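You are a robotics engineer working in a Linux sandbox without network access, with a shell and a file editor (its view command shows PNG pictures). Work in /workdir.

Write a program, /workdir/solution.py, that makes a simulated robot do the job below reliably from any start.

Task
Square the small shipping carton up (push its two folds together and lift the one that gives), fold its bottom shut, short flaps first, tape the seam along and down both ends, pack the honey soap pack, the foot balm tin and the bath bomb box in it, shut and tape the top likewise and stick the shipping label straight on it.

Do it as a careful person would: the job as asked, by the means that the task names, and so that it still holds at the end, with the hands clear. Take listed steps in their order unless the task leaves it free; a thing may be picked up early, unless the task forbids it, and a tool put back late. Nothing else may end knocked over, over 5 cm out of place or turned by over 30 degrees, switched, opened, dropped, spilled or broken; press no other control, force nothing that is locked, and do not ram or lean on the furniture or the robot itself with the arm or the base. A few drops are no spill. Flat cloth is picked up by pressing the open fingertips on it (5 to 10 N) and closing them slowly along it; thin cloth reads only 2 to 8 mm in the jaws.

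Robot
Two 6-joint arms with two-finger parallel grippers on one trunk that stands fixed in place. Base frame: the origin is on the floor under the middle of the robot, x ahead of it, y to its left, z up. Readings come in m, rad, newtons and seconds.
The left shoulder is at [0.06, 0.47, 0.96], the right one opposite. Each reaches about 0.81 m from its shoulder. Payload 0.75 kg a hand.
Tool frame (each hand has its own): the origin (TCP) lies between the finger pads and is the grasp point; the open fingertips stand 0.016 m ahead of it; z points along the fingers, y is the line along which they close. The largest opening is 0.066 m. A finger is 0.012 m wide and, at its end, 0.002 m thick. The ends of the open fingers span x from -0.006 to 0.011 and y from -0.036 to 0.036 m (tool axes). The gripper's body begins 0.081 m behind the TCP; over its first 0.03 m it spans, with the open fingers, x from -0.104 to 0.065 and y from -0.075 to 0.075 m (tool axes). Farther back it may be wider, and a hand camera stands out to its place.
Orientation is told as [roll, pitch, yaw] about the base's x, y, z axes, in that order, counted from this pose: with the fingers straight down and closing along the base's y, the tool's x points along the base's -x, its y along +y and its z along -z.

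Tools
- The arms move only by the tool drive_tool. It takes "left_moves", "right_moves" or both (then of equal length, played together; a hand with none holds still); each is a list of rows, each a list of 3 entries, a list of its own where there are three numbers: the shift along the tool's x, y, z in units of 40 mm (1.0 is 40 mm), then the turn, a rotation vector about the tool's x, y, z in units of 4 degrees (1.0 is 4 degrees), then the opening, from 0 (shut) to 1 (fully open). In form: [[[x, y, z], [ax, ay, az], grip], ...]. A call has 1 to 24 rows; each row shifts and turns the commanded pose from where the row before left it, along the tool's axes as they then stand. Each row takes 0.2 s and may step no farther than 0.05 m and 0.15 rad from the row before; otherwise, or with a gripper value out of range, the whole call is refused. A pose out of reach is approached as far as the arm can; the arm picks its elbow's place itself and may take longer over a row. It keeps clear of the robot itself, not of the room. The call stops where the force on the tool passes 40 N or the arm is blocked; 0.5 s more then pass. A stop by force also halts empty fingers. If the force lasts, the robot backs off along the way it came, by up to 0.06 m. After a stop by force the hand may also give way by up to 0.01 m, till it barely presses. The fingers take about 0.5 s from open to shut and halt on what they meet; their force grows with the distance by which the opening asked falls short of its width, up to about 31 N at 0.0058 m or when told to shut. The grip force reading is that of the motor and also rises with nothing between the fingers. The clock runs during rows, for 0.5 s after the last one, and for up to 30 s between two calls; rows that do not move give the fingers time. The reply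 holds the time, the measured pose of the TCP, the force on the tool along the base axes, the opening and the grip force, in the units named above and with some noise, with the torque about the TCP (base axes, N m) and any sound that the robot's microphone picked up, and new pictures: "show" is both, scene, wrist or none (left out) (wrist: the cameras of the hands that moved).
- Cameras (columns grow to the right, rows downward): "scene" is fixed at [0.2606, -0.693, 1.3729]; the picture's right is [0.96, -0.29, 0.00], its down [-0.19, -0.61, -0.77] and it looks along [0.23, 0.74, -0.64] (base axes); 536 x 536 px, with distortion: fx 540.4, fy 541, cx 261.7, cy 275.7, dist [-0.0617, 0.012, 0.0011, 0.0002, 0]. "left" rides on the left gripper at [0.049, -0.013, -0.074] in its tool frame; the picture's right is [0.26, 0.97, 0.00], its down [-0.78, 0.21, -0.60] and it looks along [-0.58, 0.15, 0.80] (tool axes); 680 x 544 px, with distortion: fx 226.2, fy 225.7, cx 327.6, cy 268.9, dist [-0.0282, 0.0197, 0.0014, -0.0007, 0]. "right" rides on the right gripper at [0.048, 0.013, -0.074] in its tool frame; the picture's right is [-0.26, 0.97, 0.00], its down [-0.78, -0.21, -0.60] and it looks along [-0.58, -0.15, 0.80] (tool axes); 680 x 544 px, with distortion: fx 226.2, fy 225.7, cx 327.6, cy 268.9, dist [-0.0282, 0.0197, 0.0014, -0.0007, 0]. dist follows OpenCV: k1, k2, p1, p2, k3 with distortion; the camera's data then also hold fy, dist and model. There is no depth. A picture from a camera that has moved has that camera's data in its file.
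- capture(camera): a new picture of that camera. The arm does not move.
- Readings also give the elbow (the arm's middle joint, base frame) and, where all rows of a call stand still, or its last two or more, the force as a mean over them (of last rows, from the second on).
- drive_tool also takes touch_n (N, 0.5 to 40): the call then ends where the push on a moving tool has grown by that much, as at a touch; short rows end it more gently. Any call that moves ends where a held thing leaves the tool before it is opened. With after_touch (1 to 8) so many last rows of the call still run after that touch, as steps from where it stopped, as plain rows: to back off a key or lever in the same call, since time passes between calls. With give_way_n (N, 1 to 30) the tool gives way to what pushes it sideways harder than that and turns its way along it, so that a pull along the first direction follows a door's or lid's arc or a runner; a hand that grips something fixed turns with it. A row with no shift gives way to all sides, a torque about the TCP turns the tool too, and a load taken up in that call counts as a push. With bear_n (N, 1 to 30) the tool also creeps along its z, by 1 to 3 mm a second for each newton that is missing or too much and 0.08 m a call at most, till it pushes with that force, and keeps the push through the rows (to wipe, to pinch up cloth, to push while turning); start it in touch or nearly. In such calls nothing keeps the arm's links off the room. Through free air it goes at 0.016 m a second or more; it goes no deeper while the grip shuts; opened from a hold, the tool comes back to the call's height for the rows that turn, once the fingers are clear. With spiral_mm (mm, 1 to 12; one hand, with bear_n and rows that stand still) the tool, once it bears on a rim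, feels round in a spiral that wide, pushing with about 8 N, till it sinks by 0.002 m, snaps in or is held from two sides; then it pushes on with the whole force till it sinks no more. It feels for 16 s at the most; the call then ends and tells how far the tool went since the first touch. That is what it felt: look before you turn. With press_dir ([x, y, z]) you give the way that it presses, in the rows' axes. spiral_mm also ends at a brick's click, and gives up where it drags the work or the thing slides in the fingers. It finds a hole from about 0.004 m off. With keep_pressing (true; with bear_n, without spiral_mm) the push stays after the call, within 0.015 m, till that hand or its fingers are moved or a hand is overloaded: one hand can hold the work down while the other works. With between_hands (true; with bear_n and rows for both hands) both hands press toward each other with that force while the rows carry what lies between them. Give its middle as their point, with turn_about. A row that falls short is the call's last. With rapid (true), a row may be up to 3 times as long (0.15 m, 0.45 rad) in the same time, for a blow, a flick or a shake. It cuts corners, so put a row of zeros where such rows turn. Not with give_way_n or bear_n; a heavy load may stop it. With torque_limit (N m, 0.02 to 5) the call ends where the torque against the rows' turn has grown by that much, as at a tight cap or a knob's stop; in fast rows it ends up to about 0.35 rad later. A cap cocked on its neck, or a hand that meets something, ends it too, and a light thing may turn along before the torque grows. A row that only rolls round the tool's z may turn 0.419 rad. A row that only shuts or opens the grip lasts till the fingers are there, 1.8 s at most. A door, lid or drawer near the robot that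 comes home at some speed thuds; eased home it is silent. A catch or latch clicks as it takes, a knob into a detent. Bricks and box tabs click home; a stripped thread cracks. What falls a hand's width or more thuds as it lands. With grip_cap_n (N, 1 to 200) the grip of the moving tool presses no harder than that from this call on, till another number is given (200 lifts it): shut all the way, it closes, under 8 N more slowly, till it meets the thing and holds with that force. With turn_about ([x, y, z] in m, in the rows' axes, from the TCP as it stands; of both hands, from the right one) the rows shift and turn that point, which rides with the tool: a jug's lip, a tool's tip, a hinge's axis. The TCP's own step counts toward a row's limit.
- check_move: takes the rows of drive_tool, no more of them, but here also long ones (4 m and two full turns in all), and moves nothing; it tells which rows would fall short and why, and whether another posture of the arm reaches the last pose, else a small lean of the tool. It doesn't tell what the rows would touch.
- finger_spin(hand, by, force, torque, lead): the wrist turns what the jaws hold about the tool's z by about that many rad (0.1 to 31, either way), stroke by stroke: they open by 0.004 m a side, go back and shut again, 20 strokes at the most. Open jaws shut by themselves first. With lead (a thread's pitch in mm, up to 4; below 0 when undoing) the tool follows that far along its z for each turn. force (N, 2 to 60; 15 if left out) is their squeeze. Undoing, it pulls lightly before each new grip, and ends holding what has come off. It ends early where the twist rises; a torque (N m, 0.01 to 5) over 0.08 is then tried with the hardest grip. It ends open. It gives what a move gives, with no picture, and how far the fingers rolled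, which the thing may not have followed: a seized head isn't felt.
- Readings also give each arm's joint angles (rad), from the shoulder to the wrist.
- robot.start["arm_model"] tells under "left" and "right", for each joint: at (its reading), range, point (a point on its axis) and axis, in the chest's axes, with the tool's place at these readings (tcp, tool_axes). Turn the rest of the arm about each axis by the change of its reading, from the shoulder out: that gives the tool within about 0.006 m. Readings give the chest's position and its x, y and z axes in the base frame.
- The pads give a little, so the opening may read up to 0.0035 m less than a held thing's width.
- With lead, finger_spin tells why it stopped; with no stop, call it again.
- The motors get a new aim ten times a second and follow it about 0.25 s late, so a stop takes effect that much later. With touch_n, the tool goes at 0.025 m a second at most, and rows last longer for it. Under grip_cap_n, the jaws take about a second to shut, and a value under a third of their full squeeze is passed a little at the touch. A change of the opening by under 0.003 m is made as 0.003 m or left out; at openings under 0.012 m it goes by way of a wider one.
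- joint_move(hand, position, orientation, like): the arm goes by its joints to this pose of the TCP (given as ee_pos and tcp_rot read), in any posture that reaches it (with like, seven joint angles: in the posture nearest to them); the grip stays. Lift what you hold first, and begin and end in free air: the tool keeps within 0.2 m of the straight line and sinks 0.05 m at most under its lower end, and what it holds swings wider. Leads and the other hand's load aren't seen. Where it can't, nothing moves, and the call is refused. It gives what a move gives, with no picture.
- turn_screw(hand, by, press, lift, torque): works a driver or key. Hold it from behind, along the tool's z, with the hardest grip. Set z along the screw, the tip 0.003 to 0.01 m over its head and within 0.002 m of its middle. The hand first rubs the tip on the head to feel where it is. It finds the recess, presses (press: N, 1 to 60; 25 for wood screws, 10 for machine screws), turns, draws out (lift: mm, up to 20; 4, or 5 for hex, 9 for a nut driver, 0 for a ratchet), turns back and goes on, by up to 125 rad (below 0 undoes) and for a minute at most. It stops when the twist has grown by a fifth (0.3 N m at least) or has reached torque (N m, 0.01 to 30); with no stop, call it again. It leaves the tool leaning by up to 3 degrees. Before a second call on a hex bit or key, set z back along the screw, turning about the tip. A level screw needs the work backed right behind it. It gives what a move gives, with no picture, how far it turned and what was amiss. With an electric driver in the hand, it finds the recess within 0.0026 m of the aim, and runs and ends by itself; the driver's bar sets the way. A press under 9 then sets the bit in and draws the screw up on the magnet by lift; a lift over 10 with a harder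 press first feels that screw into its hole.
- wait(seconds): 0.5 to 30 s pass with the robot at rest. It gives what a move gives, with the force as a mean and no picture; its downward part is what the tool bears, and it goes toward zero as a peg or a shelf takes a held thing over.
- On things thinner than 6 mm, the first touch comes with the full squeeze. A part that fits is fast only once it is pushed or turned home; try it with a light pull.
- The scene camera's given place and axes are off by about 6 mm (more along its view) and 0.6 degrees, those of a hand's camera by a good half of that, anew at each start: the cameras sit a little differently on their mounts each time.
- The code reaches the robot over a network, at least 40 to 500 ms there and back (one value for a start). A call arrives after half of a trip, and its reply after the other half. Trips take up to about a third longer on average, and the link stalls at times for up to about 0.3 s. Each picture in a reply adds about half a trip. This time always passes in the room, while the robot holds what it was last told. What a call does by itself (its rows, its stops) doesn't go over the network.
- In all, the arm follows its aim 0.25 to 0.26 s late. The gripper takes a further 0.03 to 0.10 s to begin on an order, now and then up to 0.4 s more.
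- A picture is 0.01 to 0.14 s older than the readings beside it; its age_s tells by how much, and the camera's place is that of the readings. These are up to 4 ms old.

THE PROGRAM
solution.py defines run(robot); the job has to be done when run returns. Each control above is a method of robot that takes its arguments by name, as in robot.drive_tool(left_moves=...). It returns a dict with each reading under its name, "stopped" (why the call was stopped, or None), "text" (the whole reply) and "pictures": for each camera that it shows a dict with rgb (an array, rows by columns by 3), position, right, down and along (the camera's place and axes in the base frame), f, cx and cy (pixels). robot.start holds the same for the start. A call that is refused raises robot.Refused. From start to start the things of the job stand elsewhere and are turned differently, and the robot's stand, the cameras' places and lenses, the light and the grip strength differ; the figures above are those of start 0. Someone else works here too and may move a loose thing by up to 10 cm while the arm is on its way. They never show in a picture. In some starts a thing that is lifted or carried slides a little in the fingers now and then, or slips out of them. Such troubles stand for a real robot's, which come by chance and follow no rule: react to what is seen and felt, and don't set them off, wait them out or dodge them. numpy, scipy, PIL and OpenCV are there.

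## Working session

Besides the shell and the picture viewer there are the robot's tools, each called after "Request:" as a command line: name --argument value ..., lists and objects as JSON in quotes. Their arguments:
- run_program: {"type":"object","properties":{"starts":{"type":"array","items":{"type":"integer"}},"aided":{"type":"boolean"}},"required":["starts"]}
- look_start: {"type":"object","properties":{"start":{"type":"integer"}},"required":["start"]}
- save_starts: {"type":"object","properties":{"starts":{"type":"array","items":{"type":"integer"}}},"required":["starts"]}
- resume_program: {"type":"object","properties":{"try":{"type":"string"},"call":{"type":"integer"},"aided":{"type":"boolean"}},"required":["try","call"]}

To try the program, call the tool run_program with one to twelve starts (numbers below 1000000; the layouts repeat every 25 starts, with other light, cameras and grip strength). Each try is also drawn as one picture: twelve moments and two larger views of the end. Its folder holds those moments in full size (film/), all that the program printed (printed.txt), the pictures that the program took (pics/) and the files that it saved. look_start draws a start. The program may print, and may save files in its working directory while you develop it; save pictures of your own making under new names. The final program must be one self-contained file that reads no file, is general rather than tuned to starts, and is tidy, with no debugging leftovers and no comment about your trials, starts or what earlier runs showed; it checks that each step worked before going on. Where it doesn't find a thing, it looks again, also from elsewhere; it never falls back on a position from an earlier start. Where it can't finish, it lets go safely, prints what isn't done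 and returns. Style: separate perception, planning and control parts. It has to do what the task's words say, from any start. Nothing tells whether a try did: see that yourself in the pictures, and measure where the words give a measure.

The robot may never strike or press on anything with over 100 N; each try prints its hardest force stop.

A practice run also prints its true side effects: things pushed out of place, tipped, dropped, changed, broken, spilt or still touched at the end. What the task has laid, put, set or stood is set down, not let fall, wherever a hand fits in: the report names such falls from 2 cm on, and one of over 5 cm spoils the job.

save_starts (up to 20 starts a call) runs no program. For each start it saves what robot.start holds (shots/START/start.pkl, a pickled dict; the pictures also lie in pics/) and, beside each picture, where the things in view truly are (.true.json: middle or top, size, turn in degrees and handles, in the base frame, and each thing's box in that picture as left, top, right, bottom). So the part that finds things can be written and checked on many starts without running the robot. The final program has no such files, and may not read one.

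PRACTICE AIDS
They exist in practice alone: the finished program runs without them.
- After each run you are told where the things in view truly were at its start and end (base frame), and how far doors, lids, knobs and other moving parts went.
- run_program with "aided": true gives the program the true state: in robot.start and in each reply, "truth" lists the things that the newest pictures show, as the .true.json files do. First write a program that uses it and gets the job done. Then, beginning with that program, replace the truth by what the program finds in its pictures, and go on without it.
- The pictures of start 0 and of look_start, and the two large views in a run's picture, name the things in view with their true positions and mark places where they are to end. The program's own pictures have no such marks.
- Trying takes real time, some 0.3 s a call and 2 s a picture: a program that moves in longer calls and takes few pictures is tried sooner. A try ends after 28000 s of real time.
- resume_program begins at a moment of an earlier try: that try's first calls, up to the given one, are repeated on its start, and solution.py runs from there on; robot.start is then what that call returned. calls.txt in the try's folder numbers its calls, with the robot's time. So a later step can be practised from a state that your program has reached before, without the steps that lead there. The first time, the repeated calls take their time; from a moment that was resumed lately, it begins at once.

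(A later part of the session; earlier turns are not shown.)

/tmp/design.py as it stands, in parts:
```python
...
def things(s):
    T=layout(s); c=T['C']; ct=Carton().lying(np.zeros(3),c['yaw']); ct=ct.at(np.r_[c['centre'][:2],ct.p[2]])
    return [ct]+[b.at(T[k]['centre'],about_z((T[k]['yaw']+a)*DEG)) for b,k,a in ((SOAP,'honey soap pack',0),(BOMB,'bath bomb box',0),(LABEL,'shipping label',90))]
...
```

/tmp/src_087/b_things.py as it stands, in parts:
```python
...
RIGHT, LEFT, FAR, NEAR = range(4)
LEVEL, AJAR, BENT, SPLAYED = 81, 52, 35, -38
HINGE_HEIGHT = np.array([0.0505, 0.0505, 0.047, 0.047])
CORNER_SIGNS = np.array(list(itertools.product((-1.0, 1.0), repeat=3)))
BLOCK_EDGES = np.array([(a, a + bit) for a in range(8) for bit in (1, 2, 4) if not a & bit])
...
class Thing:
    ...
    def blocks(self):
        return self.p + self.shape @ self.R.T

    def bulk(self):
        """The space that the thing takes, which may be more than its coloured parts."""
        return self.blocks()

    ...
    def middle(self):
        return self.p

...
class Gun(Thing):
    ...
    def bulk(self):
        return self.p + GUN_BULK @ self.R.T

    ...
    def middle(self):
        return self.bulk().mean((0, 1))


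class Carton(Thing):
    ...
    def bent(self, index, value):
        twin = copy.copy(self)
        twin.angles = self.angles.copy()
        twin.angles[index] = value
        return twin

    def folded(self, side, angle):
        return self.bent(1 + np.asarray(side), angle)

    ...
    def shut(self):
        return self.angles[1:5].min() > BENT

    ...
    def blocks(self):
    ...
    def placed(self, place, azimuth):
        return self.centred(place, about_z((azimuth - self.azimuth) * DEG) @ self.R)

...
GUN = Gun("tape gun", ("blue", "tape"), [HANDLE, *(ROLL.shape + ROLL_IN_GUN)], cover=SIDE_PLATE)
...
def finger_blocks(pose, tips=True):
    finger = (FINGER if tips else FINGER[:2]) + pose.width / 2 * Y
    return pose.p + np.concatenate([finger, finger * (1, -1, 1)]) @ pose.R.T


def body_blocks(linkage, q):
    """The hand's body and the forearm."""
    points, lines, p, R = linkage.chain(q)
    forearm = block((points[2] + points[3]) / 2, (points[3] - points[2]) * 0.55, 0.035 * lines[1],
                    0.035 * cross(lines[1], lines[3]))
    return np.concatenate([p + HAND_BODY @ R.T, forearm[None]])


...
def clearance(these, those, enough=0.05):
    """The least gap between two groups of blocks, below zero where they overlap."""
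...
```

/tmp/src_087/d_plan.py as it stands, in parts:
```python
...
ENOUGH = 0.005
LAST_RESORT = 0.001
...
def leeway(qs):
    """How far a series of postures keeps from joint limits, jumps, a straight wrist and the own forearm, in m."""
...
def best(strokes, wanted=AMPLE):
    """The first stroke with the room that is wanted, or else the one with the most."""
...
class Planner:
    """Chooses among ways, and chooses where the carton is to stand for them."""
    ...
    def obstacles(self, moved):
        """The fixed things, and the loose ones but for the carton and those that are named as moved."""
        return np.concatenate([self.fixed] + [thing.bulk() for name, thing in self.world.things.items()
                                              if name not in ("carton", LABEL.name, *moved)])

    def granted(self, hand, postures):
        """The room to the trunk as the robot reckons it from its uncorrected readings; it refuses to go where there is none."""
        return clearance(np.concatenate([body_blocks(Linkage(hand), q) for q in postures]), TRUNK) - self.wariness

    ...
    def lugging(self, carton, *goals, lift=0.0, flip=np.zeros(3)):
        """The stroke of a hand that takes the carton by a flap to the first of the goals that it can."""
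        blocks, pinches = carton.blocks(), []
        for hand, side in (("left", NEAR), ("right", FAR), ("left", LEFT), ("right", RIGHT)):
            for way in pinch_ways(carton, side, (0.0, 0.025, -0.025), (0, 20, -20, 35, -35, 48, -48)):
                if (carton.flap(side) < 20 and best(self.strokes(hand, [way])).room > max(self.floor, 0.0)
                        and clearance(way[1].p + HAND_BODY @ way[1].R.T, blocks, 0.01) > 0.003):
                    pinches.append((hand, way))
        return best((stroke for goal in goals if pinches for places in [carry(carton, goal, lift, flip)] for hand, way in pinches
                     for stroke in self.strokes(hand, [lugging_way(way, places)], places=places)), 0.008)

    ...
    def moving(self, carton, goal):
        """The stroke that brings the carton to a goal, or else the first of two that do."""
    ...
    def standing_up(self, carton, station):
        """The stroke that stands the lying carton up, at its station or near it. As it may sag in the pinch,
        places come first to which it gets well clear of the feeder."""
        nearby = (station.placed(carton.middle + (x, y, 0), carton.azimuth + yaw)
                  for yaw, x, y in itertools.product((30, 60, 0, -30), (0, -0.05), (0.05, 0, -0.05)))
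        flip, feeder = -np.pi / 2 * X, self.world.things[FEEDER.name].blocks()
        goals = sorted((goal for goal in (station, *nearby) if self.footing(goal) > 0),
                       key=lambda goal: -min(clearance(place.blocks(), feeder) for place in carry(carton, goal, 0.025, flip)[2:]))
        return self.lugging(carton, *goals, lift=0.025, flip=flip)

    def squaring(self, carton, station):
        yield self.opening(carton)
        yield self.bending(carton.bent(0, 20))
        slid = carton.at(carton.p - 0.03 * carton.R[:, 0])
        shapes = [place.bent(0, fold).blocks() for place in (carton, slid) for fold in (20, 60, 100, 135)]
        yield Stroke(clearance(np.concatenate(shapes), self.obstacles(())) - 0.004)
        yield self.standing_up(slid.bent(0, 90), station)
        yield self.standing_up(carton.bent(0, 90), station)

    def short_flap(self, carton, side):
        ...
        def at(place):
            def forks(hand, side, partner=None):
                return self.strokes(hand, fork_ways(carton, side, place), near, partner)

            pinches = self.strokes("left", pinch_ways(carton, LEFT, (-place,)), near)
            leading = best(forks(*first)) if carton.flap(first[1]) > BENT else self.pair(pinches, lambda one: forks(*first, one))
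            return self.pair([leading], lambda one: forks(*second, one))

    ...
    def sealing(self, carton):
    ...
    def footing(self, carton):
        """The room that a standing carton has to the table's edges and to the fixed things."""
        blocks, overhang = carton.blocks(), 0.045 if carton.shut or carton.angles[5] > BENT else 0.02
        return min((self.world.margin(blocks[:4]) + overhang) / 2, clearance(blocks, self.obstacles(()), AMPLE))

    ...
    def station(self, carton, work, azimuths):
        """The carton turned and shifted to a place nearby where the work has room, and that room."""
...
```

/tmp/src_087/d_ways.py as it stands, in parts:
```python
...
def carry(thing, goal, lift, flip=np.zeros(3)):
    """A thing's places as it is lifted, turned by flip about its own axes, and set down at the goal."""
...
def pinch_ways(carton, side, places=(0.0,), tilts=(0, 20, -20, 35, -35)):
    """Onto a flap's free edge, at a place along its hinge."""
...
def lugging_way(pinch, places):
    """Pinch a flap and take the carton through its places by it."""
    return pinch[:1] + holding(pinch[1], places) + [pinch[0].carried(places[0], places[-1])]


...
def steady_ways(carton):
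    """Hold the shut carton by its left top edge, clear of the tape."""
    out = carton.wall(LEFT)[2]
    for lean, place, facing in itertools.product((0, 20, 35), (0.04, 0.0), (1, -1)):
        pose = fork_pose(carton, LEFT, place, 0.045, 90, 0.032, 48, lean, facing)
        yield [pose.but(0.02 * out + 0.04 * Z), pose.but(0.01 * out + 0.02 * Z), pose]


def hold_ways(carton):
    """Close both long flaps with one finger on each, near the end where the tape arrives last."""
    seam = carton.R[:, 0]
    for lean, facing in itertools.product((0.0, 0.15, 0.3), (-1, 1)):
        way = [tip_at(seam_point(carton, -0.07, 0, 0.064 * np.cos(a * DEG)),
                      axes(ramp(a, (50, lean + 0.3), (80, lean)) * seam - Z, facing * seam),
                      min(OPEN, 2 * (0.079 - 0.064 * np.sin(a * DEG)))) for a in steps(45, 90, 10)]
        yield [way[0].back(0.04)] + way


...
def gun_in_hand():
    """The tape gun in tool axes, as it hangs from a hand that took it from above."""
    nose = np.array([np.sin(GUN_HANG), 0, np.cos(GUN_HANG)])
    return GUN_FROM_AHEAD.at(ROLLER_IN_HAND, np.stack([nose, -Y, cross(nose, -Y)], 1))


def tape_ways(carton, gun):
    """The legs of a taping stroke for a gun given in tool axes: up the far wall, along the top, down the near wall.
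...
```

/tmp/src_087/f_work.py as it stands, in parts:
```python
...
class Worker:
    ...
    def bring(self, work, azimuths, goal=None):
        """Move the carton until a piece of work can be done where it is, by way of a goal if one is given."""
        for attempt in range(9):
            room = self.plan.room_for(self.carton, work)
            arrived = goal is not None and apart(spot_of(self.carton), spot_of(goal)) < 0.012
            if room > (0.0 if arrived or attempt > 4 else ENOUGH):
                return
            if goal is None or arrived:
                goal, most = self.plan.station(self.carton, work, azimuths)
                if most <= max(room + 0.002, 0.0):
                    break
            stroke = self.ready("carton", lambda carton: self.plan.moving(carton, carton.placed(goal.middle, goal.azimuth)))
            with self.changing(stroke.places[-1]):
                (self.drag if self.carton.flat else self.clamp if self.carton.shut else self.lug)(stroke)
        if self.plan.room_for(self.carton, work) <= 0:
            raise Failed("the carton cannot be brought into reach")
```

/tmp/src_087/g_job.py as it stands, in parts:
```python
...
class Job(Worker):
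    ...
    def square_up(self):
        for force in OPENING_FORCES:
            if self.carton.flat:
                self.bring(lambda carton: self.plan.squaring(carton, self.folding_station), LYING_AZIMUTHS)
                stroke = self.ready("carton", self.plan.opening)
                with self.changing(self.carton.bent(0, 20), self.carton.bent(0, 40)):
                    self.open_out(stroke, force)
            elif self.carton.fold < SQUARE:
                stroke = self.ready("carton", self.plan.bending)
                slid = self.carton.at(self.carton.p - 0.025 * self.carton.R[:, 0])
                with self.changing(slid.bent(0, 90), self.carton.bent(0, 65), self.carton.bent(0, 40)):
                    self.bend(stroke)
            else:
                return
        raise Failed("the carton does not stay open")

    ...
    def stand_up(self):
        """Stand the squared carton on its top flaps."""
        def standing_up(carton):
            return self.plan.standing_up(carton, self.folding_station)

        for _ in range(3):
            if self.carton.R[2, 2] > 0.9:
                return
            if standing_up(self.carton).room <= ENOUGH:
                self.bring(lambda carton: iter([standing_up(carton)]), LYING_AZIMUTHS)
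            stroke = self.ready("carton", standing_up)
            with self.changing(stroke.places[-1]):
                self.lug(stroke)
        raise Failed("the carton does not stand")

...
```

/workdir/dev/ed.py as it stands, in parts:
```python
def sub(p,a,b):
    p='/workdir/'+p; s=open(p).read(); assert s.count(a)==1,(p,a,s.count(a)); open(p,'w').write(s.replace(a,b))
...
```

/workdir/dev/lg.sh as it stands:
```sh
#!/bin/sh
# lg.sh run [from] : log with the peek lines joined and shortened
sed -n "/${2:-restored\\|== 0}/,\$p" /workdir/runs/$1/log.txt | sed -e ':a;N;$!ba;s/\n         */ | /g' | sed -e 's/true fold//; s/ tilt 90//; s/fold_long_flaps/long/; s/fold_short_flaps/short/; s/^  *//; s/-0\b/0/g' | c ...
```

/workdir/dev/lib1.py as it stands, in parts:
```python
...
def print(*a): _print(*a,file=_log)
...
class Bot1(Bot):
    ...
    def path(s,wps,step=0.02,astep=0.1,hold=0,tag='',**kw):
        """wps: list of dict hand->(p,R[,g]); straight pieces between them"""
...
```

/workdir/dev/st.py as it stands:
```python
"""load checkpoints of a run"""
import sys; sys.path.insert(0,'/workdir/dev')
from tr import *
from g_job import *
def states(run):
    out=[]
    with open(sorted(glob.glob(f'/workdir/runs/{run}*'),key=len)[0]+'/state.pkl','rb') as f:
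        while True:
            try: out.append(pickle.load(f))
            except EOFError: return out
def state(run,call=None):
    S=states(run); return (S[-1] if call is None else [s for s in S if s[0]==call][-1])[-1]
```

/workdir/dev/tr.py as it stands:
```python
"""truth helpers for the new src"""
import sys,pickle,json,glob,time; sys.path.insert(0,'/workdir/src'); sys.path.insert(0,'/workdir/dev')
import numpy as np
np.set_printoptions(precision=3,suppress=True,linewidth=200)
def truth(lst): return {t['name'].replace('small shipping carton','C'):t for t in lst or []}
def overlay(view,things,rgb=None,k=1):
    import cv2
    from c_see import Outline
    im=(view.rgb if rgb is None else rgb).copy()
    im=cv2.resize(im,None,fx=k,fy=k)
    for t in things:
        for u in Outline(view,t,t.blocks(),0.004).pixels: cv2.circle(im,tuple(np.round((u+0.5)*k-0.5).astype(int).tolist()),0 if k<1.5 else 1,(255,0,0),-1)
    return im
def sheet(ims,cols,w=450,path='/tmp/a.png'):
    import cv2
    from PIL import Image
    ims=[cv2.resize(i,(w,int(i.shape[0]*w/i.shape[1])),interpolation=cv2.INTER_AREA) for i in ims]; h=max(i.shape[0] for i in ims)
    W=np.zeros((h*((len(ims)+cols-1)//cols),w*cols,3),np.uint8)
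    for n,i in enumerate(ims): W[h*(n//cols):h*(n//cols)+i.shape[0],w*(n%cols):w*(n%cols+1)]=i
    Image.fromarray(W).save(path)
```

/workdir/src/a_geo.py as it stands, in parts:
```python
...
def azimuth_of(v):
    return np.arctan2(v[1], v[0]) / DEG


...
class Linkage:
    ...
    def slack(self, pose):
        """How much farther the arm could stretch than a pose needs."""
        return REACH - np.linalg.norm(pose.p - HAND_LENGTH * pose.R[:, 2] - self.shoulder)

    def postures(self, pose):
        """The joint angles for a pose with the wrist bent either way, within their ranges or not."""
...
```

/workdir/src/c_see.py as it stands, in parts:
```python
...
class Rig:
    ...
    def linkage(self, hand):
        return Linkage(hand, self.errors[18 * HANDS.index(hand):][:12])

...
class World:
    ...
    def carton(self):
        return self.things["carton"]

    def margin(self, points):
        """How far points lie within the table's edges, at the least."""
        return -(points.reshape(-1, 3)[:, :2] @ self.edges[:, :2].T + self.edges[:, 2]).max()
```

```bash
cd /workdir && export OMP_NUM_THREADS=1 && cat > /tmp/c3.py <<'E'
import sys,time; sys.path.insert(0,'/workdir/dev')
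from st import *
mm=lambda v:(np.array(v)*1e3).round().astype(int)
def why(P,hand,way,places):
    L=P.linkage[hand]; sl=min(L.slack(p) for p in way)
    if sl<=0: return 'slack %d'%(sl*1e3)
    out=[]
    for qs in np.unwrap([L.postures(p) for p in way],axis=0).swapaxes(0,1):
        lw=leeway(qs)
        if lw<-0.003: continue
        bodies=np.array([body_blocks(L,q) for q in qs]); around=P.obstacles(())
        bl=np.concatenate([bodies,[finger_blocks(p) for p in way]],1).reshape(-1,8,3)
        out.append('sl%d lw%d ob%d gr%d pl%d'%(sl*1e3,lw*1e3,clearance(bl,around)*1e3,P.granted(hand,qs)*1e3,clearance(np.concatenate([p.blocks() for p in places]),around)*1e3))
    return ' ; '.join(out) or 'leeway'
for run,call in (('087_start23',250),('087_start22',576)):
    s=state(run,call); w=s['world']; P=Planner(w); c=w.carton; station=s['folding_station']
    nearby = [station.placed(c.middle + (x, y, 0), c.azimuth + yaw) for yaw, x, y in itertools.product((30, 60, 0, -30), (0, -0.05), (0.05, 0, -0.05))]
    for goal in (station,*nearby):
        if P.footing(goal)<=0: continue
        places=carry(c,goal,0.025,-np.pi/2*X)
        print(run[-2:],mm(goal.middle[:2]),round(goal.azimuth),'L:',why(P,'left',lugging_way(list(pinch_ways(c,NEAR,(-0.025,),(48,)))[0],places),places),'   R:',why(P,'right',lugging_way(list(pinch_ways(c,FAR,(0.025,),(-48,)))[1],places),places))
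E
python3 /tmp/c3.py; grep -h -A3 '== 3' runs/08[47]_start*/log.txt | grep 'ready for' | cut -c1-100
```

```text
23 [330  20] -45 L: sl23 lw25 ob2 gr4 pl-11    R: slack -148
23 [ 314 -125] -60 L: slack -25    R: slack -9
23 [ 314 -175] -60 L: slack -53    R: leeway
23 [ 314 -225] -60 L: slack -82    R: leeway
23 [ 314 -125] -30 L: slack -38    R: slack -71
23 [ 314 -175] -30 L: slack -60    R: slack -40
23 [ 314 -225] -30 L: slack -83    R: slack -11
23 [ 314 -125] -90 L: slack -105    R: sl84 lw7 ob0 gr5 pl-1
23 [ 314 -175] -90 L: slack -143    R: sl101 lw7 ob0 gr5 pl-1
23 [ 314 -225] -90 L: slack -182    R: sl113 lw6 ob0 gr5 pl-1
23 [ 264 -125] -90 L: slack -76    R: sl126 lw18 ob0 gr5 pl-7
23 [ 264 -175] -90 L: slack -115    R: sl144 lw16 ob0 gr5 pl-7
23 [ 264 -225] -90 L: slack -156    R: sl158 lw14 ob-1 gr0 pl-7
23 [ 314 -125] -120 L: slack -190    R: sl196 lw22 ob0 gr5 pl-6
23 [ 314 -175] -120 L: slack -230    R: sl208 lw22 ob0 gr5 pl-6
23 [ 314 -225] -120 L: slack -271    R: sl214 lw21 ob0 gr5 pl-6
22 [355 -20] -65 L: sl10 lw9 ob2 gr1 pl4    R: slack -81
22 [335  10] -61 L: sl55 lw28 ob2 gr1 pl6    R: slack -96
22 [335 -40] -61 L: sl25 lw24 ob2 gr1 pl14    R: slack -66
22 [335 -90] -61 L: slack -7    R: slack -39
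22 [335  10] -31 L: sl67 lw34 ob2 gr1 pl-13    R: slack -174
22 [335 -40] -31 L: sl46 lw34 ob2 gr1 pl-7    R: slack -139
22 [335 -90] -31 L: sl23 lw34 ob2 gr1 pl5    R: slack -106
22 [335  10] -91 L: slack -36    R: leeway
22 [335 -40] -91 L: slack -68    R: sl36 lw2 ob3 gr4 pl19
22 [335 -90] -91 L: slack -103    R: sl58 lw4 ob3 gr4 pl19
22 [285  10] -91 L: slack -1    R: sl49 lw13 ob3 gr4 pl11
22 [285 -40] -91 L: slack -35    R: sl76 lw15 ob3 gr4 pl11
22 [285 -90] -91 L: slack -72    R: sl100 lw16 ob3 gr4 pl11
22 [335  10] -121 L: slack -107    R: sl118 lw29 ob3 gr4 pl3
22 [335 -40] -121 L: slack -143    R: sl142 lw29 ob3 gr4 pl1
22 [335 -90] -121 L: slack -181    R: sl164 lw29 ob3 gr4 pl5
  ready for bring #375 left room 3 to [415 -230 818] -100
  ready for stand_up #327 left room 12 to [397 -106 866] -40
  ready for stand_up #247 left room 12 to [396 -93 866] -41
  ready for stand_up #328 right room 5 to [357 -141 866] -103
  ready for stand_up #275 right room 6 to [356 -54 866] -98
  ready for stand_up #261 left room 12 to [495 -23 866] -22
  ready for stand_up #375 right room 4 to [331 -28 866] -94
  ready for stand_up #273 left room 11 to [415 -15 866] -45
  ready for stand_up #285 right room 5 to [347 -148 866] -100
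  ready for bring #284 left room 12 to [405 -165 817] -93
  ready for stand_up #310 left room 12 to [403 -102 866] -39
  ready for stand_up #391 left room 12 to [408 -72 866] -42
  ready for stand_up #338 left room 9 to [359 -60 866] -39
  ready for stand_up #267 right room 6 to [335 59 866] -120
  ready for stand_up #265 right room 9 to [489 -74 866] -110
  ready for stand_up #291 left room 12 to [453 -57 866] -38
  ready for stand_up #268 left room 10 to [415 -15 866] -45
  ready for stand_up #351 right room 5 to [387 -132 866] -123
```

```bash
cd /workdir && export OMP_NUM_THREADS=1 && PYTHONPATH=dev:$PYTHONPATH python3 - <<'E'
from ed import *
sub('src/d_plan.py','pinch_ways(carton, side, (0.0, 0.025, -0.025), (0, 20, -20, 35, -35, 48, -48))','pinch_ways(carton, side, (0.0, 0.025, -0.025, 0.034, -0.034), (0, 20, -20, 35, -35, 48, -48))')
sub('src/d_plan.py','itertools.product((30, 60, 0, -30), (0, -0.05), (0.05, 0, -0.05)))','itertools.product((30, 60, 0, -30), (0, 0.035, -0.05), (0.05, 0, -0.05, 0.12)))')
sub('src/g_job.py','if standing_up(self.carton).room <= ENOUGH:','if standing_up(self.carton).room <= 2 * LAST_RESORT:')
sub('src/f_work.py','''                if most <= max(room + 0.002, 0.0):
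                    break
''','''                if most <= max(room + 0.002, 0.0):
                    break
            if self.plan.moving(self.carton, goal).room <= 0:
                break
''')
E
cat > /tmp/c4.py <<'E'
import sys,time; sys.path.insert(0,'/workdir/dev')
from st import *
mm=lambda v:(np.array(v)*1e3).round().astype(int)
for d in sorted(glob.glob('/workdir/runs/08[47]_start*')):
    S=[s for s in states(d.split('/')[-1]) if s[4]==3]
    if not S: continue
    s=S[0][-1]; w=s['world']
    for n,t in list(w.things.items()):
        if n==GUN.name: w.things[n]=GUN.at(t.p,t.R)
    P=Planner(w); c=w.carton; t0=time.time(); k=P.standing_up(c,s['folding_station'])
    print(d[-11:],mm(c.middle[:2]),round(c.azimuth),round(c.fold),'->',k.hand,round(k.room*1e3),mm(k.places[-1].middle[:2]) if k.places else '',round(k.places[-1].azimuth) if k.places else '',round(time.time()-t0,1))
E
python3 /tmp/c4.py;  sh dev/lg.sh 087_start21 '== 3' 200 | grep -v '^drag\|^press\|^lug\|^hook\|^crease\|^fork\|^let_go\|^free_h' | cut -c1-170 | tail -48
```

```text
084_start10 [ 335 -221] -99 81 -> None -39   0.9
084_start12 [ 396 -156] -100 81 -> left 12 [ 396 -106] -40 0.9
084_start13 [ 396 -143] -101 81 -> left 12 [396 -93] -41 0.9
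084_start14 [ 357 -191] -103 80 -> right 12 [ 357 -141] -103 0.9
084_start17 [ 356 -104] -98 81 -> left 9 [356 -54] -38 0.9
084_start21 [495 -73] -82 82 -> left 9 [495 -23] -22 0.8
084_start22 [332 -78] -93 80 -> left 11 [332 -28] -63 0.5
/084_start3 [ 425 -109] -92 81 -> left 11 [415 -15] -45 0.5
/084_start5 [ 348 -199] -100 81 -> right 9 [ 348 -149] -100 0.5
/084_start6 [ 386 -181] -90 81 -> right 4 [ 386 -131] -120 1.1
087_start11 [ 386 -178] -94 80 -> right 12 [ 336 -128] -94 1.1
087_start15 [ 403 -153] -99 81 -> left 8 [ 403 -103] -69 0.7
087_start16 [ 408 -122] -101 81 -> left 12 [408 -72] -41 1.0
087_start17 [ 359 -110] -99 82 -> left 12 [359  10] -39 1.0
087_start19 [336   8] -89 81 -> left 12 [336 -42] -59 0.7
087_start21 [490 -74] -80 81 -> left 12 [525 -24] -20 0.5
087_start22 [335 -40] -91 81 -> right 11 [285  10] -91 0.5
087_start23 [ 314 -175] -90 81 -> left -6 [314 -55] -60 0.5
087_start24 [ 453 -108] -98 80 -> left 10 [460  -5] -45 0.4
/087_start3 [ 427 -113] -93 82 -> left 10 [415 -15] -45 0.5
/087_start6 [ 387 -182] -92 80 -> right 6 [ 387 -132] -122 0.6
short_flap_angle 98.00
confirm #398 t626 carton [484 -9 865] az-74.7 [87 -1 2 4 98] err[1 2 -1]~1  87.4 [1 0 1 96] [0 1 0 0] yaw -75.0 agree 0.86 0s
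ready for short #404 right room 12 
locate #439 t685 carton [489 -17 865] az-74.4 [93 1 2 90 98] err[0 1 -1]~1  92.4 [1 1 94 95] [0 1 0 0] yaw -74.0 agree 0.93 1s
short_flap_angle 98.00
== 5 fold the long flaps of the bottom #439 t685 cpu67
confirm #446 t694 carton [489 -17 865] az-74.3 [93 1 2 98 98] err[1 1 -1]~1  92.4 [1 1 94 95] [0 1 0 0] yaw -74.0 agree 0.95 0s
ready for bring #449 right room 9 to [505 -72 865] -44
locate #462 t716 carton [507 -77 864] az-43.6 [88 -1 3 98 98] err[1 2 -2]~2  87.4 [0 1 94 95] [0 1 ? 0] yaw -44.0 agree 0.93 1s
confirm #476 t734 carton [507 -75 864] az-43.7 [88 -1 3 98 98] err[1 3 -2]~1  87.4 [0 1 94 95] [0 1 0 0] yaw -44.0 agree 0.90 0s
ready for long #482 left room 12 
locate #534 t817 carton [502 -69 863] az-42.7 [93 53 53 98 98] err[1 2 -3]~1  92.2 [53 53 94 95] [2 1 0 ?] yaw -43.0 agree 0.94 2s
== 6 tape the seam of the bottom #534 t817 cpu74
confirm #545 t832 carton [502 -68 863] az-42.5 [93 53 53 98 98] err[1 3 -3]~2  92.2 [53 53 94 95] [2 1 0 0] yaw -43.0 agree 0.91 0s
ready for bring #551 right room 12 to [490 -75 863] -42
clamp:277 #552 R[539 -182 880] lag[2 -5 0] a0.4 w66.0 F[0 -7 2] L[464 51 880] lag[-1 -1 -1] a0.5 w66.0 F[-7 9 2]
clamp:278 #553 R[527 -190 878] lag[2 -4 2] a0.3 w66.0 F[3 -6 2] L[453 43 880] lag[-1 0 -1] a0.5 w66.0 F[-4 7 4]
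clamp:279 #554 R[537 -231 921] lag[0 -1 -1] a0.5 w65.5 F[0 1 -2] L[443 82 920] lag[0 1 -1] a0.3 w65.5 F[3 -2 -1]
locate #564 t857 carton [486 -69 863] az-42.2 [88 52 53 98 98] err[1 1 -3]~1  87.4 [53 53 94 95] [1 0 ? 0] yaw -43.0 agree 0.97 1s
confirm #571 t866 tape gun [605 -547 768] 0 err[4 3 -1] yaw 0.0 tilt 0 agree 0.80 0s
ready for fetch_gun #572 right room 6 
grasp:181 #573 R[551 -566 761] lag[1 0 0] a0.3 w45.6 F[1 0 0]
grasp:184 #574 R[551 -567 760] lag[0 2 1] a0.2 w23.5 F[2 0 5]
lift_gun:143 #575 R[549 -567 838] lag[2 2 2] a0.5 w21.8 F[0 0 -5]
lift_gun:145 #576 R[551 -567 1020] lag[0 2 1] a0.3 w21.6 F[-3 1 -6]
REFUSED joint_move it found no way there; nothing moved
glide:219 #580 R[584 -248 1213] lag[0 1 -2] a0.2 w21.6 F[3 1 -4]
gun_in_view #590 t902 tape gun [626 -215 1106] 78 err[5 1 -4] yaw 75.0 tilt 100 agree 0.64 3s
!! FAILED the seam is out of reach as the tape gun hangs sight_gun:194 < tape:221 #590
REFUSED joint_move it found no way there; nothing moved
glide:219 #596 R[550 -565 1023] lag[1 0 -2] a0.6 w21.6 F[5 -1 -3]
put_back:211 #599 R[555 -567 898] lag[-4 1 -7] a1.2 w21.6 F[-2 1 2]
put_back:213 #600 R[550 -567 765] lag[1 1 0] a0.6 w21.8 F[-2 0 -1]
put_back:216 #602 R[553 -568 872] lag[-2 2 -2] a0.6 w45.6 F[0 0 -1]
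locate #610 t944 carton [486 -69 863] az-42.3 [88 52 52 98 98] err[1 1 -3]~1  87.4 [53 53 94 95] [1 0 ? 0] yaw -43.0 agree 0.96 1s
locate #616 t950 tape gun [597 -539 769] 11 err[1 3 0] yaw 11.0 tilt 0 agree 0.68 5s
confirm #628 t970 carton [486 -68 863] az-42.2 [88 52 52 98 98] err[1 2 -3]~1  87.4 [53 53 94 95] [1 0 0 0] yaw -43.0 agree 0.90 0s
ready for bring #632 right room 12 to [475 -103 863] -42
clamp:277 #633 R[522 -182 878] lag[4 -5 2] a0.6 w66.0 F[0 -8 1] L[447 51 879] lag[0 -1 0] a0.7 w66.0 F[-6 9 2]
clamp:278 #634 R[510 -217 879] lag[3 -5 0] a0.5 w66.0 F[3 -6 1] L[437 17 878] lag[0 -1 1] a0.3 w65.8 F[-4 7 3]
clamp:279 #635 R[522 -260 920] lag[1 -1 0] a0.4 w65.8 F[0 0 -2] L[428 53 919] lag[0 1 0] a0.5 w65.5 F[2 -2 -1]
locate #645 t993 carton [471 -97 863] az-42.3 [88 52 52 98 98] err[1 2 -3]~1  87.4 [53 53 94 95] [1 0 0 0] yaw -43.0 agree 0.87 1s
!! FAILED the carton cannot be brought into reach bring:296 < tape:219 #645
locate #658 t1010 carton [471 -98 863] az-42.2 [88 52 53 98 98] err[1 1 -3]~1  87.4 [53 53 94 95] [1 0 0 0] yaw -43.0 agree 0.90 1s
!! FAILED the carton cannot be brought into reach bring:296 < tape:219 #658
locate #671 t1027 carton [471 -98 863] az-42.2 [88 51 53 98 98] err[1 1 -3]~1  87.4 [53 53 94 95] [1 0 ? 0] yaw -43.0 agree 0.90 1s
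!! FAILED the carton cannot be brought into reach bring:296 < tape:219 #671
== end #671 t1027 cpu98
```

```bash
cd /workdir && export OMP_NUM_THREADS=1 && cat > /tmp/why.py <<'E'
import sys,time; sys.path.insert(0,'/workdir/dev')
from st import *
mm=lambda v:(np.array(v)*1e3).round().astype(int)
def why(P,hand,way,places=(),held=NOTHING,moved=(),near=NOTHING):
    L=P.linkage[hand]; sls=[L.slack(p) for p in way]; sl=min(sls)
    if sl<=0: return 'slack %d@%d'%(sl*1e3,np.argmin(sls))
    out=[]
    for qs in np.unwrap([L.postures(p) for p in way],axis=0).swapaxes(0,1):
        lw=leeway(qs)
        if lw<-0.006: continue
        bodies=np.array([body_blocks(L,q) for q in qs]); around=P.obstacles(moved)
        bl=np.concatenate([bodies,[np.concatenate([finger_blocks(p),p.p+held@p.R.T]) for p in way]],1)
        ob=np.array([[clearance(b,o[None]) for o in around] for b in bl]); i,j=np.unravel_index(ob.argmin(),ob.shape)
        t='sl%d@%d lw%d ob%d@%d/%d gr%d'%(sl*1e3,np.argmin(sls),lw*1e3,ob.min()*1e3,i,j,P.granted(hand,qs)*1e3)
        if len(near): t+=' near%d'%(clearance(bodies.reshape(-1,8,3),near)*1e3+8)
        if places:
            pl=np.array([[clearance(p.blocks(),o[None]) for o in around] for p in places]); i,j=np.unravel_index(pl.argmin(),pl.shape); t+=' pl%d@%d/%d'%(pl.min()*1e3,i,j)
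        out.append(t)
    return ' ; '.join(out) or 'leeway'
E
cat > /tmp/c3.py <<'E'
import sys; sys.path.insert(0,'/tmp')
from why import *
for run,call in (('087_start23',250),):
    s=state(run,call); w=s['world']; P=Planner(w); c=w.carton; station=s['folding_station']
    nearby = [station.placed(c.middle + (x, y, 0), c.azimuth + yaw) for yaw, x, y in itertools.product((30, 60, 15), (0, -0.03,0.035), (0.05, 0.12,0.18))]
    for goal in (station,*nearby):
        if P.footing(goal)<=0: continue
        places=carry(c,goal,0.025,-np.pi/2*X)
        print(run[-2:],mm(goal.middle[:2]),round(goal.azimuth),'L:',why(P,'left',lugging_way(list(pinch_ways(c,NEAR,(-0.034,),(48,)))[0],places),places))
    goal=station.placed(c.middle+(0.035,0,0),c.azimuth); places=carry(c,goal,0.025,-np.pi/2*X)
    for t,p,f in itertools.product((-35,-48,-55),(0.025,0.034),(0,1)): print(t,p,f,why(P,'right',lugging_way(list(pinch_ways(c,FAR,(p,),(t,)))[f],places),places))
s=[s for s in states('084_start10') if s[4]==3][0][-1]; w=s['world']; w.things[GUN.name]=GUN.at(w.things[GUN.name].p,w.things[GUN.name].R); P=Planner(w); c=w.carton; station=s['folding_station']
print(mm(w.things['feeder'].p),P.standing_up(c.bent(0,90),station).room)
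goal=station.placed(c.middle+(0.035,0,0),c.azimuth); places=carry(c,goal,0.025,-np.pi/2*X)
for t,p,f in itertools.product((-35,-48,-55),(0.025,0.034),(0,1)): print(t,p,f,why(P,'right',lugging_way(list(pinch_ways(c,FAR,(p,),(t,)))[f],places),places))
goal=station.placed(c.middle+(0.0,0.12,0),c.azimuth+45); places=carry(c,goal,0.025,-np.pi/2*X)
for t,p,f in itertools.product((35,48,55),(-0.025,-0.034),(0,1)): print(t,p,f,why(P,'left',lugging_way(list(pinch_ways(c,NEAR,(p,),(t,)))[f],places),places))
E
python3 /tmp/c3.py; sh dev/lg.sh 084_start10 '== 2' 200 | grep -v '^drag\|^press\|^lug\|^hook\|^crease\|^fork\|^let_go\|^free_h\|^open_out\|^bend\|^confirm' | cut -c1-150 | head -20
```

```text
23 [330  20] -45 L: sl19@4 lw26 ob11@0/0 gr13 pl-11@6/17
23 [ 314 -125] -60 L: slack -29@6
23 [314 -55] -60 L: sl1@5 lw14 ob11@0/0 gr13 pl-7@2/0
23 [314   5] -60 L: sl25@4 lw26 ob11@0/0 gr13 pl-7@2/0
23 [ 349 -125] -60 L: slack -38@6
23 [ 314 -125] -30 L: slack -40@5
23 [314 -55] -30 L: slack -12@4
23 [314   5] -30 L: sl6@4 lw24 ob11@0/0 gr13 pl-9@2/0
23 [349   5] -30 L: sl3@4 lw22 ob11@0/0 gr13 pl-16@6/17
23 [ 314 -125] -75 L: slack -61@10
23 [314 -55] -75 L: slack -13@10
23 [314   5] -75 L: sl24@10 lw3 ob11@0/0 gr13 pl-6@2/0
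23 [ 284 -125] -75 L: slack -43@10
23 [284 -55] -75 L: sl6@10 lw1 ob11@0/0 gr13 pl-7@2/0
23 [284   5] -75 L: sl33@0 lw13 ob11@0/0 gr13 pl-7@2/0
23 [ 349 -125] -75 L: slack -84@10
23 [349 -55] -75 L: slack -37@10
-35 0.025 0 leeway
-35 0.025 1 sl89@10 lw-3 ob-15@1/0 gr-13 pl2@6/18
-35 0.034 0 leeway
-35 0.034 1 sl82@10 lw2 ob-6@1/0 gr-4 pl2@6/18
-48 0.025 0 leeway
-48 0.025 1 sl69@10 lw0 ob0@0/2 gr5 pl2@6/18
-48 0.034 0 leeway
-48 0.034 1 sl62@10 lw-3 ob-2@0/2 gr4 pl2@6/18
-55 0.025 0 leeway
-55 0.025 1 leeway
-55 0.034 0 leeway
-55 0.034 1 leeway
[493  49 815] 0.008342423019773339
-35 0.025 0 leeway
-35 0.025 1 leeway
-35 0.034 0 leeway
-35 0.034 1 sl105@10 lw0 ob-14@2/2 gr-6 pl13@2/0
-48 0.025 0 leeway
-48 0.025 1 sl94@10 lw10 ob-15@1/2 gr-8 pl13@2/0
-48 0.034 0 leeway
-48 0.034 1 sl86@10 lw8 ob-16@2/2 gr-9 pl13@2/0
-55 0.025 0 leeway
-55 0.025 1 sl86@10 lw1 ob-16@0/2 gr-7 pl13@2/0
-55 0.034 0 leeway
-55 0.034 1 sl78@10 lw0 ob-17@0/2 gr-9 pl13@2/0
35 -0.025 0 slack -36@5
35 -0.025 1 slack -36@5
35 -0.034 0 slack -40@5
35 -0.034 1 slack -40@5
48 -0.025 0 slack -45@5
48 -0.025 1 slack -45@5
48 -0.034 0 slack -49@5
48 -0.034 1 slack -49@5
55 -0.025 0 slack -49@5
55 -0.025 1 slack -49@5
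55 -0.034 0 slack -53@5
55 -0.034 1 slack -53@5
== 2 square the carton up #204 t301 cpu31
ready for bring #213 right room 12 to [327 -310 746] -98
locate #226 t345 carton [297 -329 746] az-89.0 [1 1 -1 0 0] err[-3 -4 -1]~1  2.0 [0 0 ? 0] [0 0 ? 0] yaw -89.0 tilt 0 agree 0.96 1s
ready for bring #237 right room 12 to [317 -328 746] -98
locate #253 t380 carton [332 -332 746] az-93.5 [1 1 0 0 1] err[-3 -3 -1]~1  2.0 [0 0 ? 0] [0 0 ? 0] yaw -93.0 tilt 0 agree 0.98 1s
ready for bring #262 right room 7 to [341 -328 746] -98
locate #275 t409 carton [350 -323 746] az-96.1 [1 0 -1 0 0] err[-3 -3 0]~1  2.0 [0 0 ? 0] [0 0 ? 0] yaw -96.0 tilt 0 agree 0.99 1s
ready for bring #285 right room 12 to [335 -290 746] -96
locate #298 t438 carton [335 -293 746] az-97.8 [1 0 -1 1 0] err[-3 -3 -1]~1  2.0 [0 0 ? 0] [0 0 ? 0] yaw -98.0 tilt 0 agree 0.98 1s
ready for square_up #313 right room 8 
locate #329 t483 carton [325 -286 767] az-98.4 [18 0 -1 0 1] err[-4 -3 -1]~2  18.7 [0 0 0 0] [0 0 0 0] yaw -98.0 tilt 0 agree 0.88 2s
ready for square_up #346 right room 11 
locate #363 t537 carton [335 -221 818] az-98.9 [81 0 0 0 1] err[-4 -3 0]~1  80.5 [0 0 0 0] [0 0 0 0] yaw -98.0 tilt 0 agree 0.87 2s
== 3 stand it up #363 t537 cpu65
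ready for bring #375 left room 3 to [415 -230 818] -100
locate #390 t585 carton [420 -231 817] az-99.6 [80 0 0 1 1] err[-2 -4 0]~1  79.9 [0 0 0 1] [? 0 0 0] yaw -99.0 tilt 0 agree 0.95 1s
ready for stand_up #403 left room 8 to [355 -45 866] -45
locate #418 t631 None  6s
expected carton [355 -45 866] az-45.0 [90 0 0 0 0] err[-46 -25 -19]~35  82.0 [0 -1 0 1] [1 -35 ? 0] yaw -55.0 tilt 71
locate #426 t646 None  10s
```

```bash
cd /workdir && export OMP_NUM_THREADS=1 && PYTHONPATH=dev:$PYTHONPATH python3 - <<'E'
from ed import *
sub('src/d_plan.py','return self.lugging(carton, *goals, lift=0.025, flip=flip)','return best((self.lugging(carton, *goals, lift=lift, flip=flip) for lift in (0.025, 0.06)), ENOUGH / 2)')
sub('src/d_plan.py','''        yield self.standing_up(slid.bent(0, 90), station)
        yield self.standing_up(carton.bent(0, 90), station)
''','''        for slide in (0.025, 0.005):
            yield self.standing_up(carton.at(carton.p - slide * carton.R[:, 0]).bent(0, SPRUNG_BACK), station)
''')
sub('src/b_things.py','LEVEL, AJAR, BENT, SPLAYED = 81, 52, 35, -38\n','LEVEL, AJAR, BENT, SPLAYED = 81, 52, 35, -38\nSPRUNG_BACK = 81\n')
E
python3 /tmp/c4.py | grep 'start23\|start10\|start6'; cat > /tmp/d1.py <<'E'
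import sys; sys.path.insert(0,'/tmp')
from why import *
S=states('087_start21'); s=S[-1][-1]; w=s['world']; P=Planner(w); P.gun=s['plan'].gun; c=w.carton
print('gun in hand',mm(P.gun.p),'hang',np.degrees(np.arctan2(P.gun.R[0,0],P.gun.R[2,0])),P.gun.R.round(2).tolist(),'nominal',mm(gun_in_hand().p))
for n,t in w.things.items(): print('  ',n,mm(t.middle),round(azimuth_of(t.R[:,0])))
print('leaflet',mm(w.leaflet.p),'edge',w.margin(np.array([0.0,-0.1,0])))
def rooms(c):
    return round(P.footing(c)*1e3),[round(k.room*1e3) for k in P.sealing(c)]
print(rooms(c))
for x,y,a in ((471,-98,-42),(475,-103,-42),(486,-69,-42),(460,-120,-42),(450,-130,-42),(460,-130,-36),(450,-140,-28),(470,-130,-50),(480,-150,-50),(470,-170,-44)):
    k=c.placed(np.array([x,y])/1e3,a); shut=k.folded(range(4),90)
    way=[p for a_,b_ in tape_ways(shut,P.gun) for p in a_+b_]
    print((x,y,a),rooms(k),why(P,'right',way,held=P.gun.bulk(),moved=[GUN.name],near=shut.blocks()),'| hold',[why(P,'left',wy) for wy in hold_ways(shut)][::2])
t0=time.time(); g,r=P.station(c,P.sealing,SEALING_AZIMUTHS); print(mm(g.middle),g.azimuth,r,time.time()-t0)
E
python3 /tmp/d1.py
```

```text
084_start10 [ 335 -221] -99 81 -> None -39   1.0
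/084_start6 [ 386 -181] -90 81 -> right 4 [ 386 -131] -120 0.7
087_start23 [ 314 -175] -90 81 -> left 6 [330  20] -45 1.4
/087_start6 [ 387 -182] -92 80 -> right 6 [ 387 -132] -122 0.9
gun in hand [139  32 148] hang 41.54119757409429 [[0.66, -0.0, 0.75], [0.0, -1.0, -0.0], [0.75, 0.0, -0.66]] nominal [164  32 119]
   carton [471 -98 863] -42
   honey soap pack [496 427 754] 174
   bath bomb box [447 351 761] 163
   label [614 244 815] 10
   foot balm tin [596 422 755] -177
   tape gun [ 619 -555  769] 11
   feeder [614 244 815] 10
leaflet [ 789 -124  740] edge -0.3799999999999999
(-1, [7, 8, 8])
(471, -98, -42) (-1, [6, 8, 8]) sl5@0 lw29 ob50@0/0 gr50 near58 | hold ['slack -52@5', 'slack -21@5', 'sl7@5 lw30 ob50@0/0 gr50 ; sl7@5 lw2 ob50@0/0 gr50']
(475, -103, -42) (1, [4, 2, 8]) sl3@0 lw29 ob50@0/0 gr50 near58 | hold ['slack -58@5', 'slack -27@5', 'sl1@5 lw21 ob50@0/0 gr50 ; sl1@5 lw2 ob50@0/0 gr50']
(486, -69, -42) (7, [-25, 12, -25]) slack -13@6 | hold ['slack -38@5', 'slack -7@5', 'sl22@5 lw41 ob50@0/0 gr50 ; sl22@5 lw1 ob50@0/0 gr50']
(460, -120, -42) (-6, [12, -16, 8]) sl18@0 lw29 ob50@0/0 gr50 near58 | hold ['slack -64@5', 'slack -33@5', 'slack -4@5']
(450, -130, -42) (-11, [12, -20, 8]) sl27@0 lw29 ob50@0/0 gr50 near58 | hold ['slack -67@5', 'slack -37@5', 'slack -7@5']
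(460, -130, -36) (-7, [-13, -29, -13]) slack 0@0 | hold ['slack -74@5', 'slack -45@5', 'slack -17@5']
(450, -140, -28) (-12, [-32, -42, -32]) slack -19@0 | hold ['slack -82@5', 'slack -55@5', 'slack -30@5']
(470, -130, -50) (1, [-14, -26, -14]) slack -2@15 | hold ['slack -75@5', 'slack -44@5', 'slack -14@5']
(480, -150, -50) (6, [12, -47, -52]) sl14@15 lw30 ob50@0/0 gr50 near58 | hold ['slack -97@5', 'slack -65@5', 'slack -35@5']
(470, -170, -44) (-1, [12, -62, -35]) sl24@0 lw28 ob50@0/0 gr50 near58 | hold ['slack -109@5', 'slack -79@5', 'slack -49@5']
[474 -93 863] -42.19472698166253 0.0004228142633189158 1.1484835147857666
```

```bash
cd /workdir && export OMP_NUM_THREADS=1 && PYTHONPATH=dev:$PYTHONPATH python3 - <<'E'
from ed import *
sub('src/d_plan.py','carton.blocks(), 0.045 if carton.shut','carton.blocks(), 0.055 if carton.shut')
sub('src/d_ways.py','itertools.product((0.0, 0.15, 0.3), (-1, 1))','itertools.product((0.0, 0.15, 0.3, 0.42), (-1, 1))')
sub('src/d_ways.py','itertools.product((0, 20, 35), (0.04, 0.0), (1, -1))','itertools.product((0, 20, 35, 45), (0.04, 0.0), (1, -1))')
E
python3 /tmp/d1.py | tail -12 | cut -c1-100; cat dev/dry.py; grep -h 'gun_in_view' runs/08[47]_start*/log.txt | wc -l; grep -h 'roller in hand' runs/08[47]_start*/log.txt | sort | uniq -c | awk '{print $5,$6,$7}' | tr '\n' ' '
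```

```text
(4, [7, 12, 8])
(471, -98, -42) (4, [6, 12, 8]) sl5@0 lw29 ob50@0/0 gr50 near58 | hold ['slack -52@5', 'slack -21@5'
(475, -103, -42) (6, [4, 12, 8]) sl3@0 lw29 ob50@0/0 gr50 near58 | hold ['slack -58@5', 'slack -27@5
(486, -69, -42) (12, [-25, 12, -25]) slack -13@6 | hold ['slack -38@5', 'slack -7@5', 'sl22@5 lw41 o
(460, -120, -42) (-1, [12, 12, 8]) sl18@0 lw29 ob50@0/0 gr50 near58 | hold ['slack -64@5', 'slack -3
(450, -130, -42) (-6, [12, 12, 8]) sl27@0 lw29 ob50@0/0 gr50 near58 | hold ['slack -67@5', 'slack -3
(460, -130, -36) (-2, [-13, 3, -13]) slack 0@0 | hold ['slack -74@5', 'slack -45@5', 'slack -17@5', 
(450, -140, -28) (-7, [-32, -24, -32]) slack -19@0 | hold ['slack -82@5', 'slack -55@5', 'slack -30@
(470, -130, -50) (6, [-14, 9, -14]) slack -2@15 | hold ['slack -75@5', 'slack -44@5', 'slack -14@5',
(480, -150, -50) (11, [12, -25, -18]) sl14@15 lw30 ob50@0/0 gr50 near58 | hold ['slack -97@5', 'slac
(470, -170, -44) (4, [12, -40, 5]) sl24@0 lw28 ob50@0/0 gr50 near58 | hold ['slack -109@5', 'slack -
[ 471 -108  863] -43.694726981662534 0.004431196582792871 1.5836381912231445
"""kinematic dry run of the whole job with belief as perception"""
import sys; sys.path.insert(0,'/workdir/dev')
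from mock import *
from worlds import world
import f_work,g_job,traceback
from g_job import *
def f(c): return f'({c.middle[0]*100:.0f},{c.middle[1]*100:.0f}'+(f',{c.azimuth:.0f})' if c.name=='carton' else ')')
class Dry(Job):
    def look(s,*c): s.control.robot.pics+=len(c); return []
    def survey(s):
        s.rest(*HANDS); s.world=world(s.layout); s.plan=Planner(s.world); s.choose_stations()
    def check_grip(s,*a): pass
    def learn(s,w,e): s.log.append(f'!!{e}!!'); print(s.layout,'trouble',w,e)
    def move_good(s,name,p): r=super().move_good(name,p); s.log.append(name[:2]+f(r)); return r
    def drag(s,k): super().drag(k); s.log.append('drag'+f(k.places[-1]))
    def lug(s,k): super().lug(k); s.log.append(('two' if k.partner else 'lug')+f(k.places[-1]))
    def clamp(s,k): super().clamp(k); s.log.append('clamp'+f(k.places[-1]))
f_work.locate=lambda g,v:g[0]; f_work.confirm=lambda t,v:t; g_job.gun_in_view=lambda g,h,v:g; g_job.untaped=lambda c,v:0; g_job.confirm=f_work.confirm; g_job.shows_inside=lambda *a:True
def one(n):
    m=Mock(n); j=Dry(m); m.control=j.control; j.layout=n; j.log=[]; t0=time.time()
    try:
        for words,step in j.steps():
            t1=time.time(); assert j.attempt(words,step),'gave up'; j.log.append('|'+(f'{time.time()-t1:.0f}s' if time.time()-t1>15 else ''))
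        res='OK'
    except Exception as e:
        res=f'FAIL {words}: {e} '+'<'.join(f'{x.name}:{x.lineno}' for x in traceback.extract_tb(e.__traceback__)[:0:-1])+' carton'+f(j.carton)
    pickle.dump((j.world,j.arrangement,j.folding_station,j.packing_station),open(f'/tmp/w{n}.pkl','wb'))
    print(n,res,f'cpu {time.time()-t0:.0f} sim {m.t:.0f}','S'+f(j.folding_station),'P'+f(j.packing_station),'' if 'Q' in sys.argv else ' '.join(j.log),flush=True)
if __name__=='__main__':
    import multiprocessing as mp
    mp.Pool(2).map(one,[int(a) for a in sys.argv[1:] if a.isdigit()] or range(25),1)
71
[128 33 134] [129 26 131] [129 28 134] [130 24 132] [130 30 138] [130 32 131] [130 32 135] [131 31 134] [132 24 129] [132 24 130] [132 31 130] [132 31 134] [133 30 133] [133 32 132] [133 32 136] [135 18 141] [135 27 126] [136 28 121] [137 21 140] [137 22 141] [137 22 145] [137 22 146] [137 31 146] [137 32 147] [138 18 145] [138 22 118] [138 22 142] [138 22 145] [138 23 144] [138 29 128] [139 11 141] [139 13 142] [139 21 142] [139 21 146] [139 23 143] [139 27 122] [139 30 143] [139 32 148] [140 21 144] [140 23 145] [140 25 119] [140 31 141] [140 31 143] [141 10 139] [141 12 145] [141 20 141] [141 21 139] [141 21 140] [141 21 142] [141 32 141] [142 11 140] [142 31 142] [143 10 146] [143 34 144] [144 10 143] [144 15 136] [144 19 135] [144 20 144] [144 31 141] [144 31 142] [144 32 141] [144 34 144] [145 32 140] [146 15 131] [146 15 138] [146 32 142] [147 18 139] [148 14 132] [148 14 133] [148 29 115] [148 8 127] [149 12 128] [151 14 135] [151 8 131] [153 11 132] [156 18 123] [159 18 125] [160 32 116] [160 33 101] [162 33 99] [163 27 80] [163 32 101] [164 27 88] [164 29 92] [168 25 67] [169 26 105] [170 24 108] [170 25 104] [171 25 107] [172 20 97] [172 24 106] [174 17 95] [174 20 99] [175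 14 86] [176 17 96] [176 33 91] [178 33 84] [179 13 89] [181 13 73] [183 12 74] 
```

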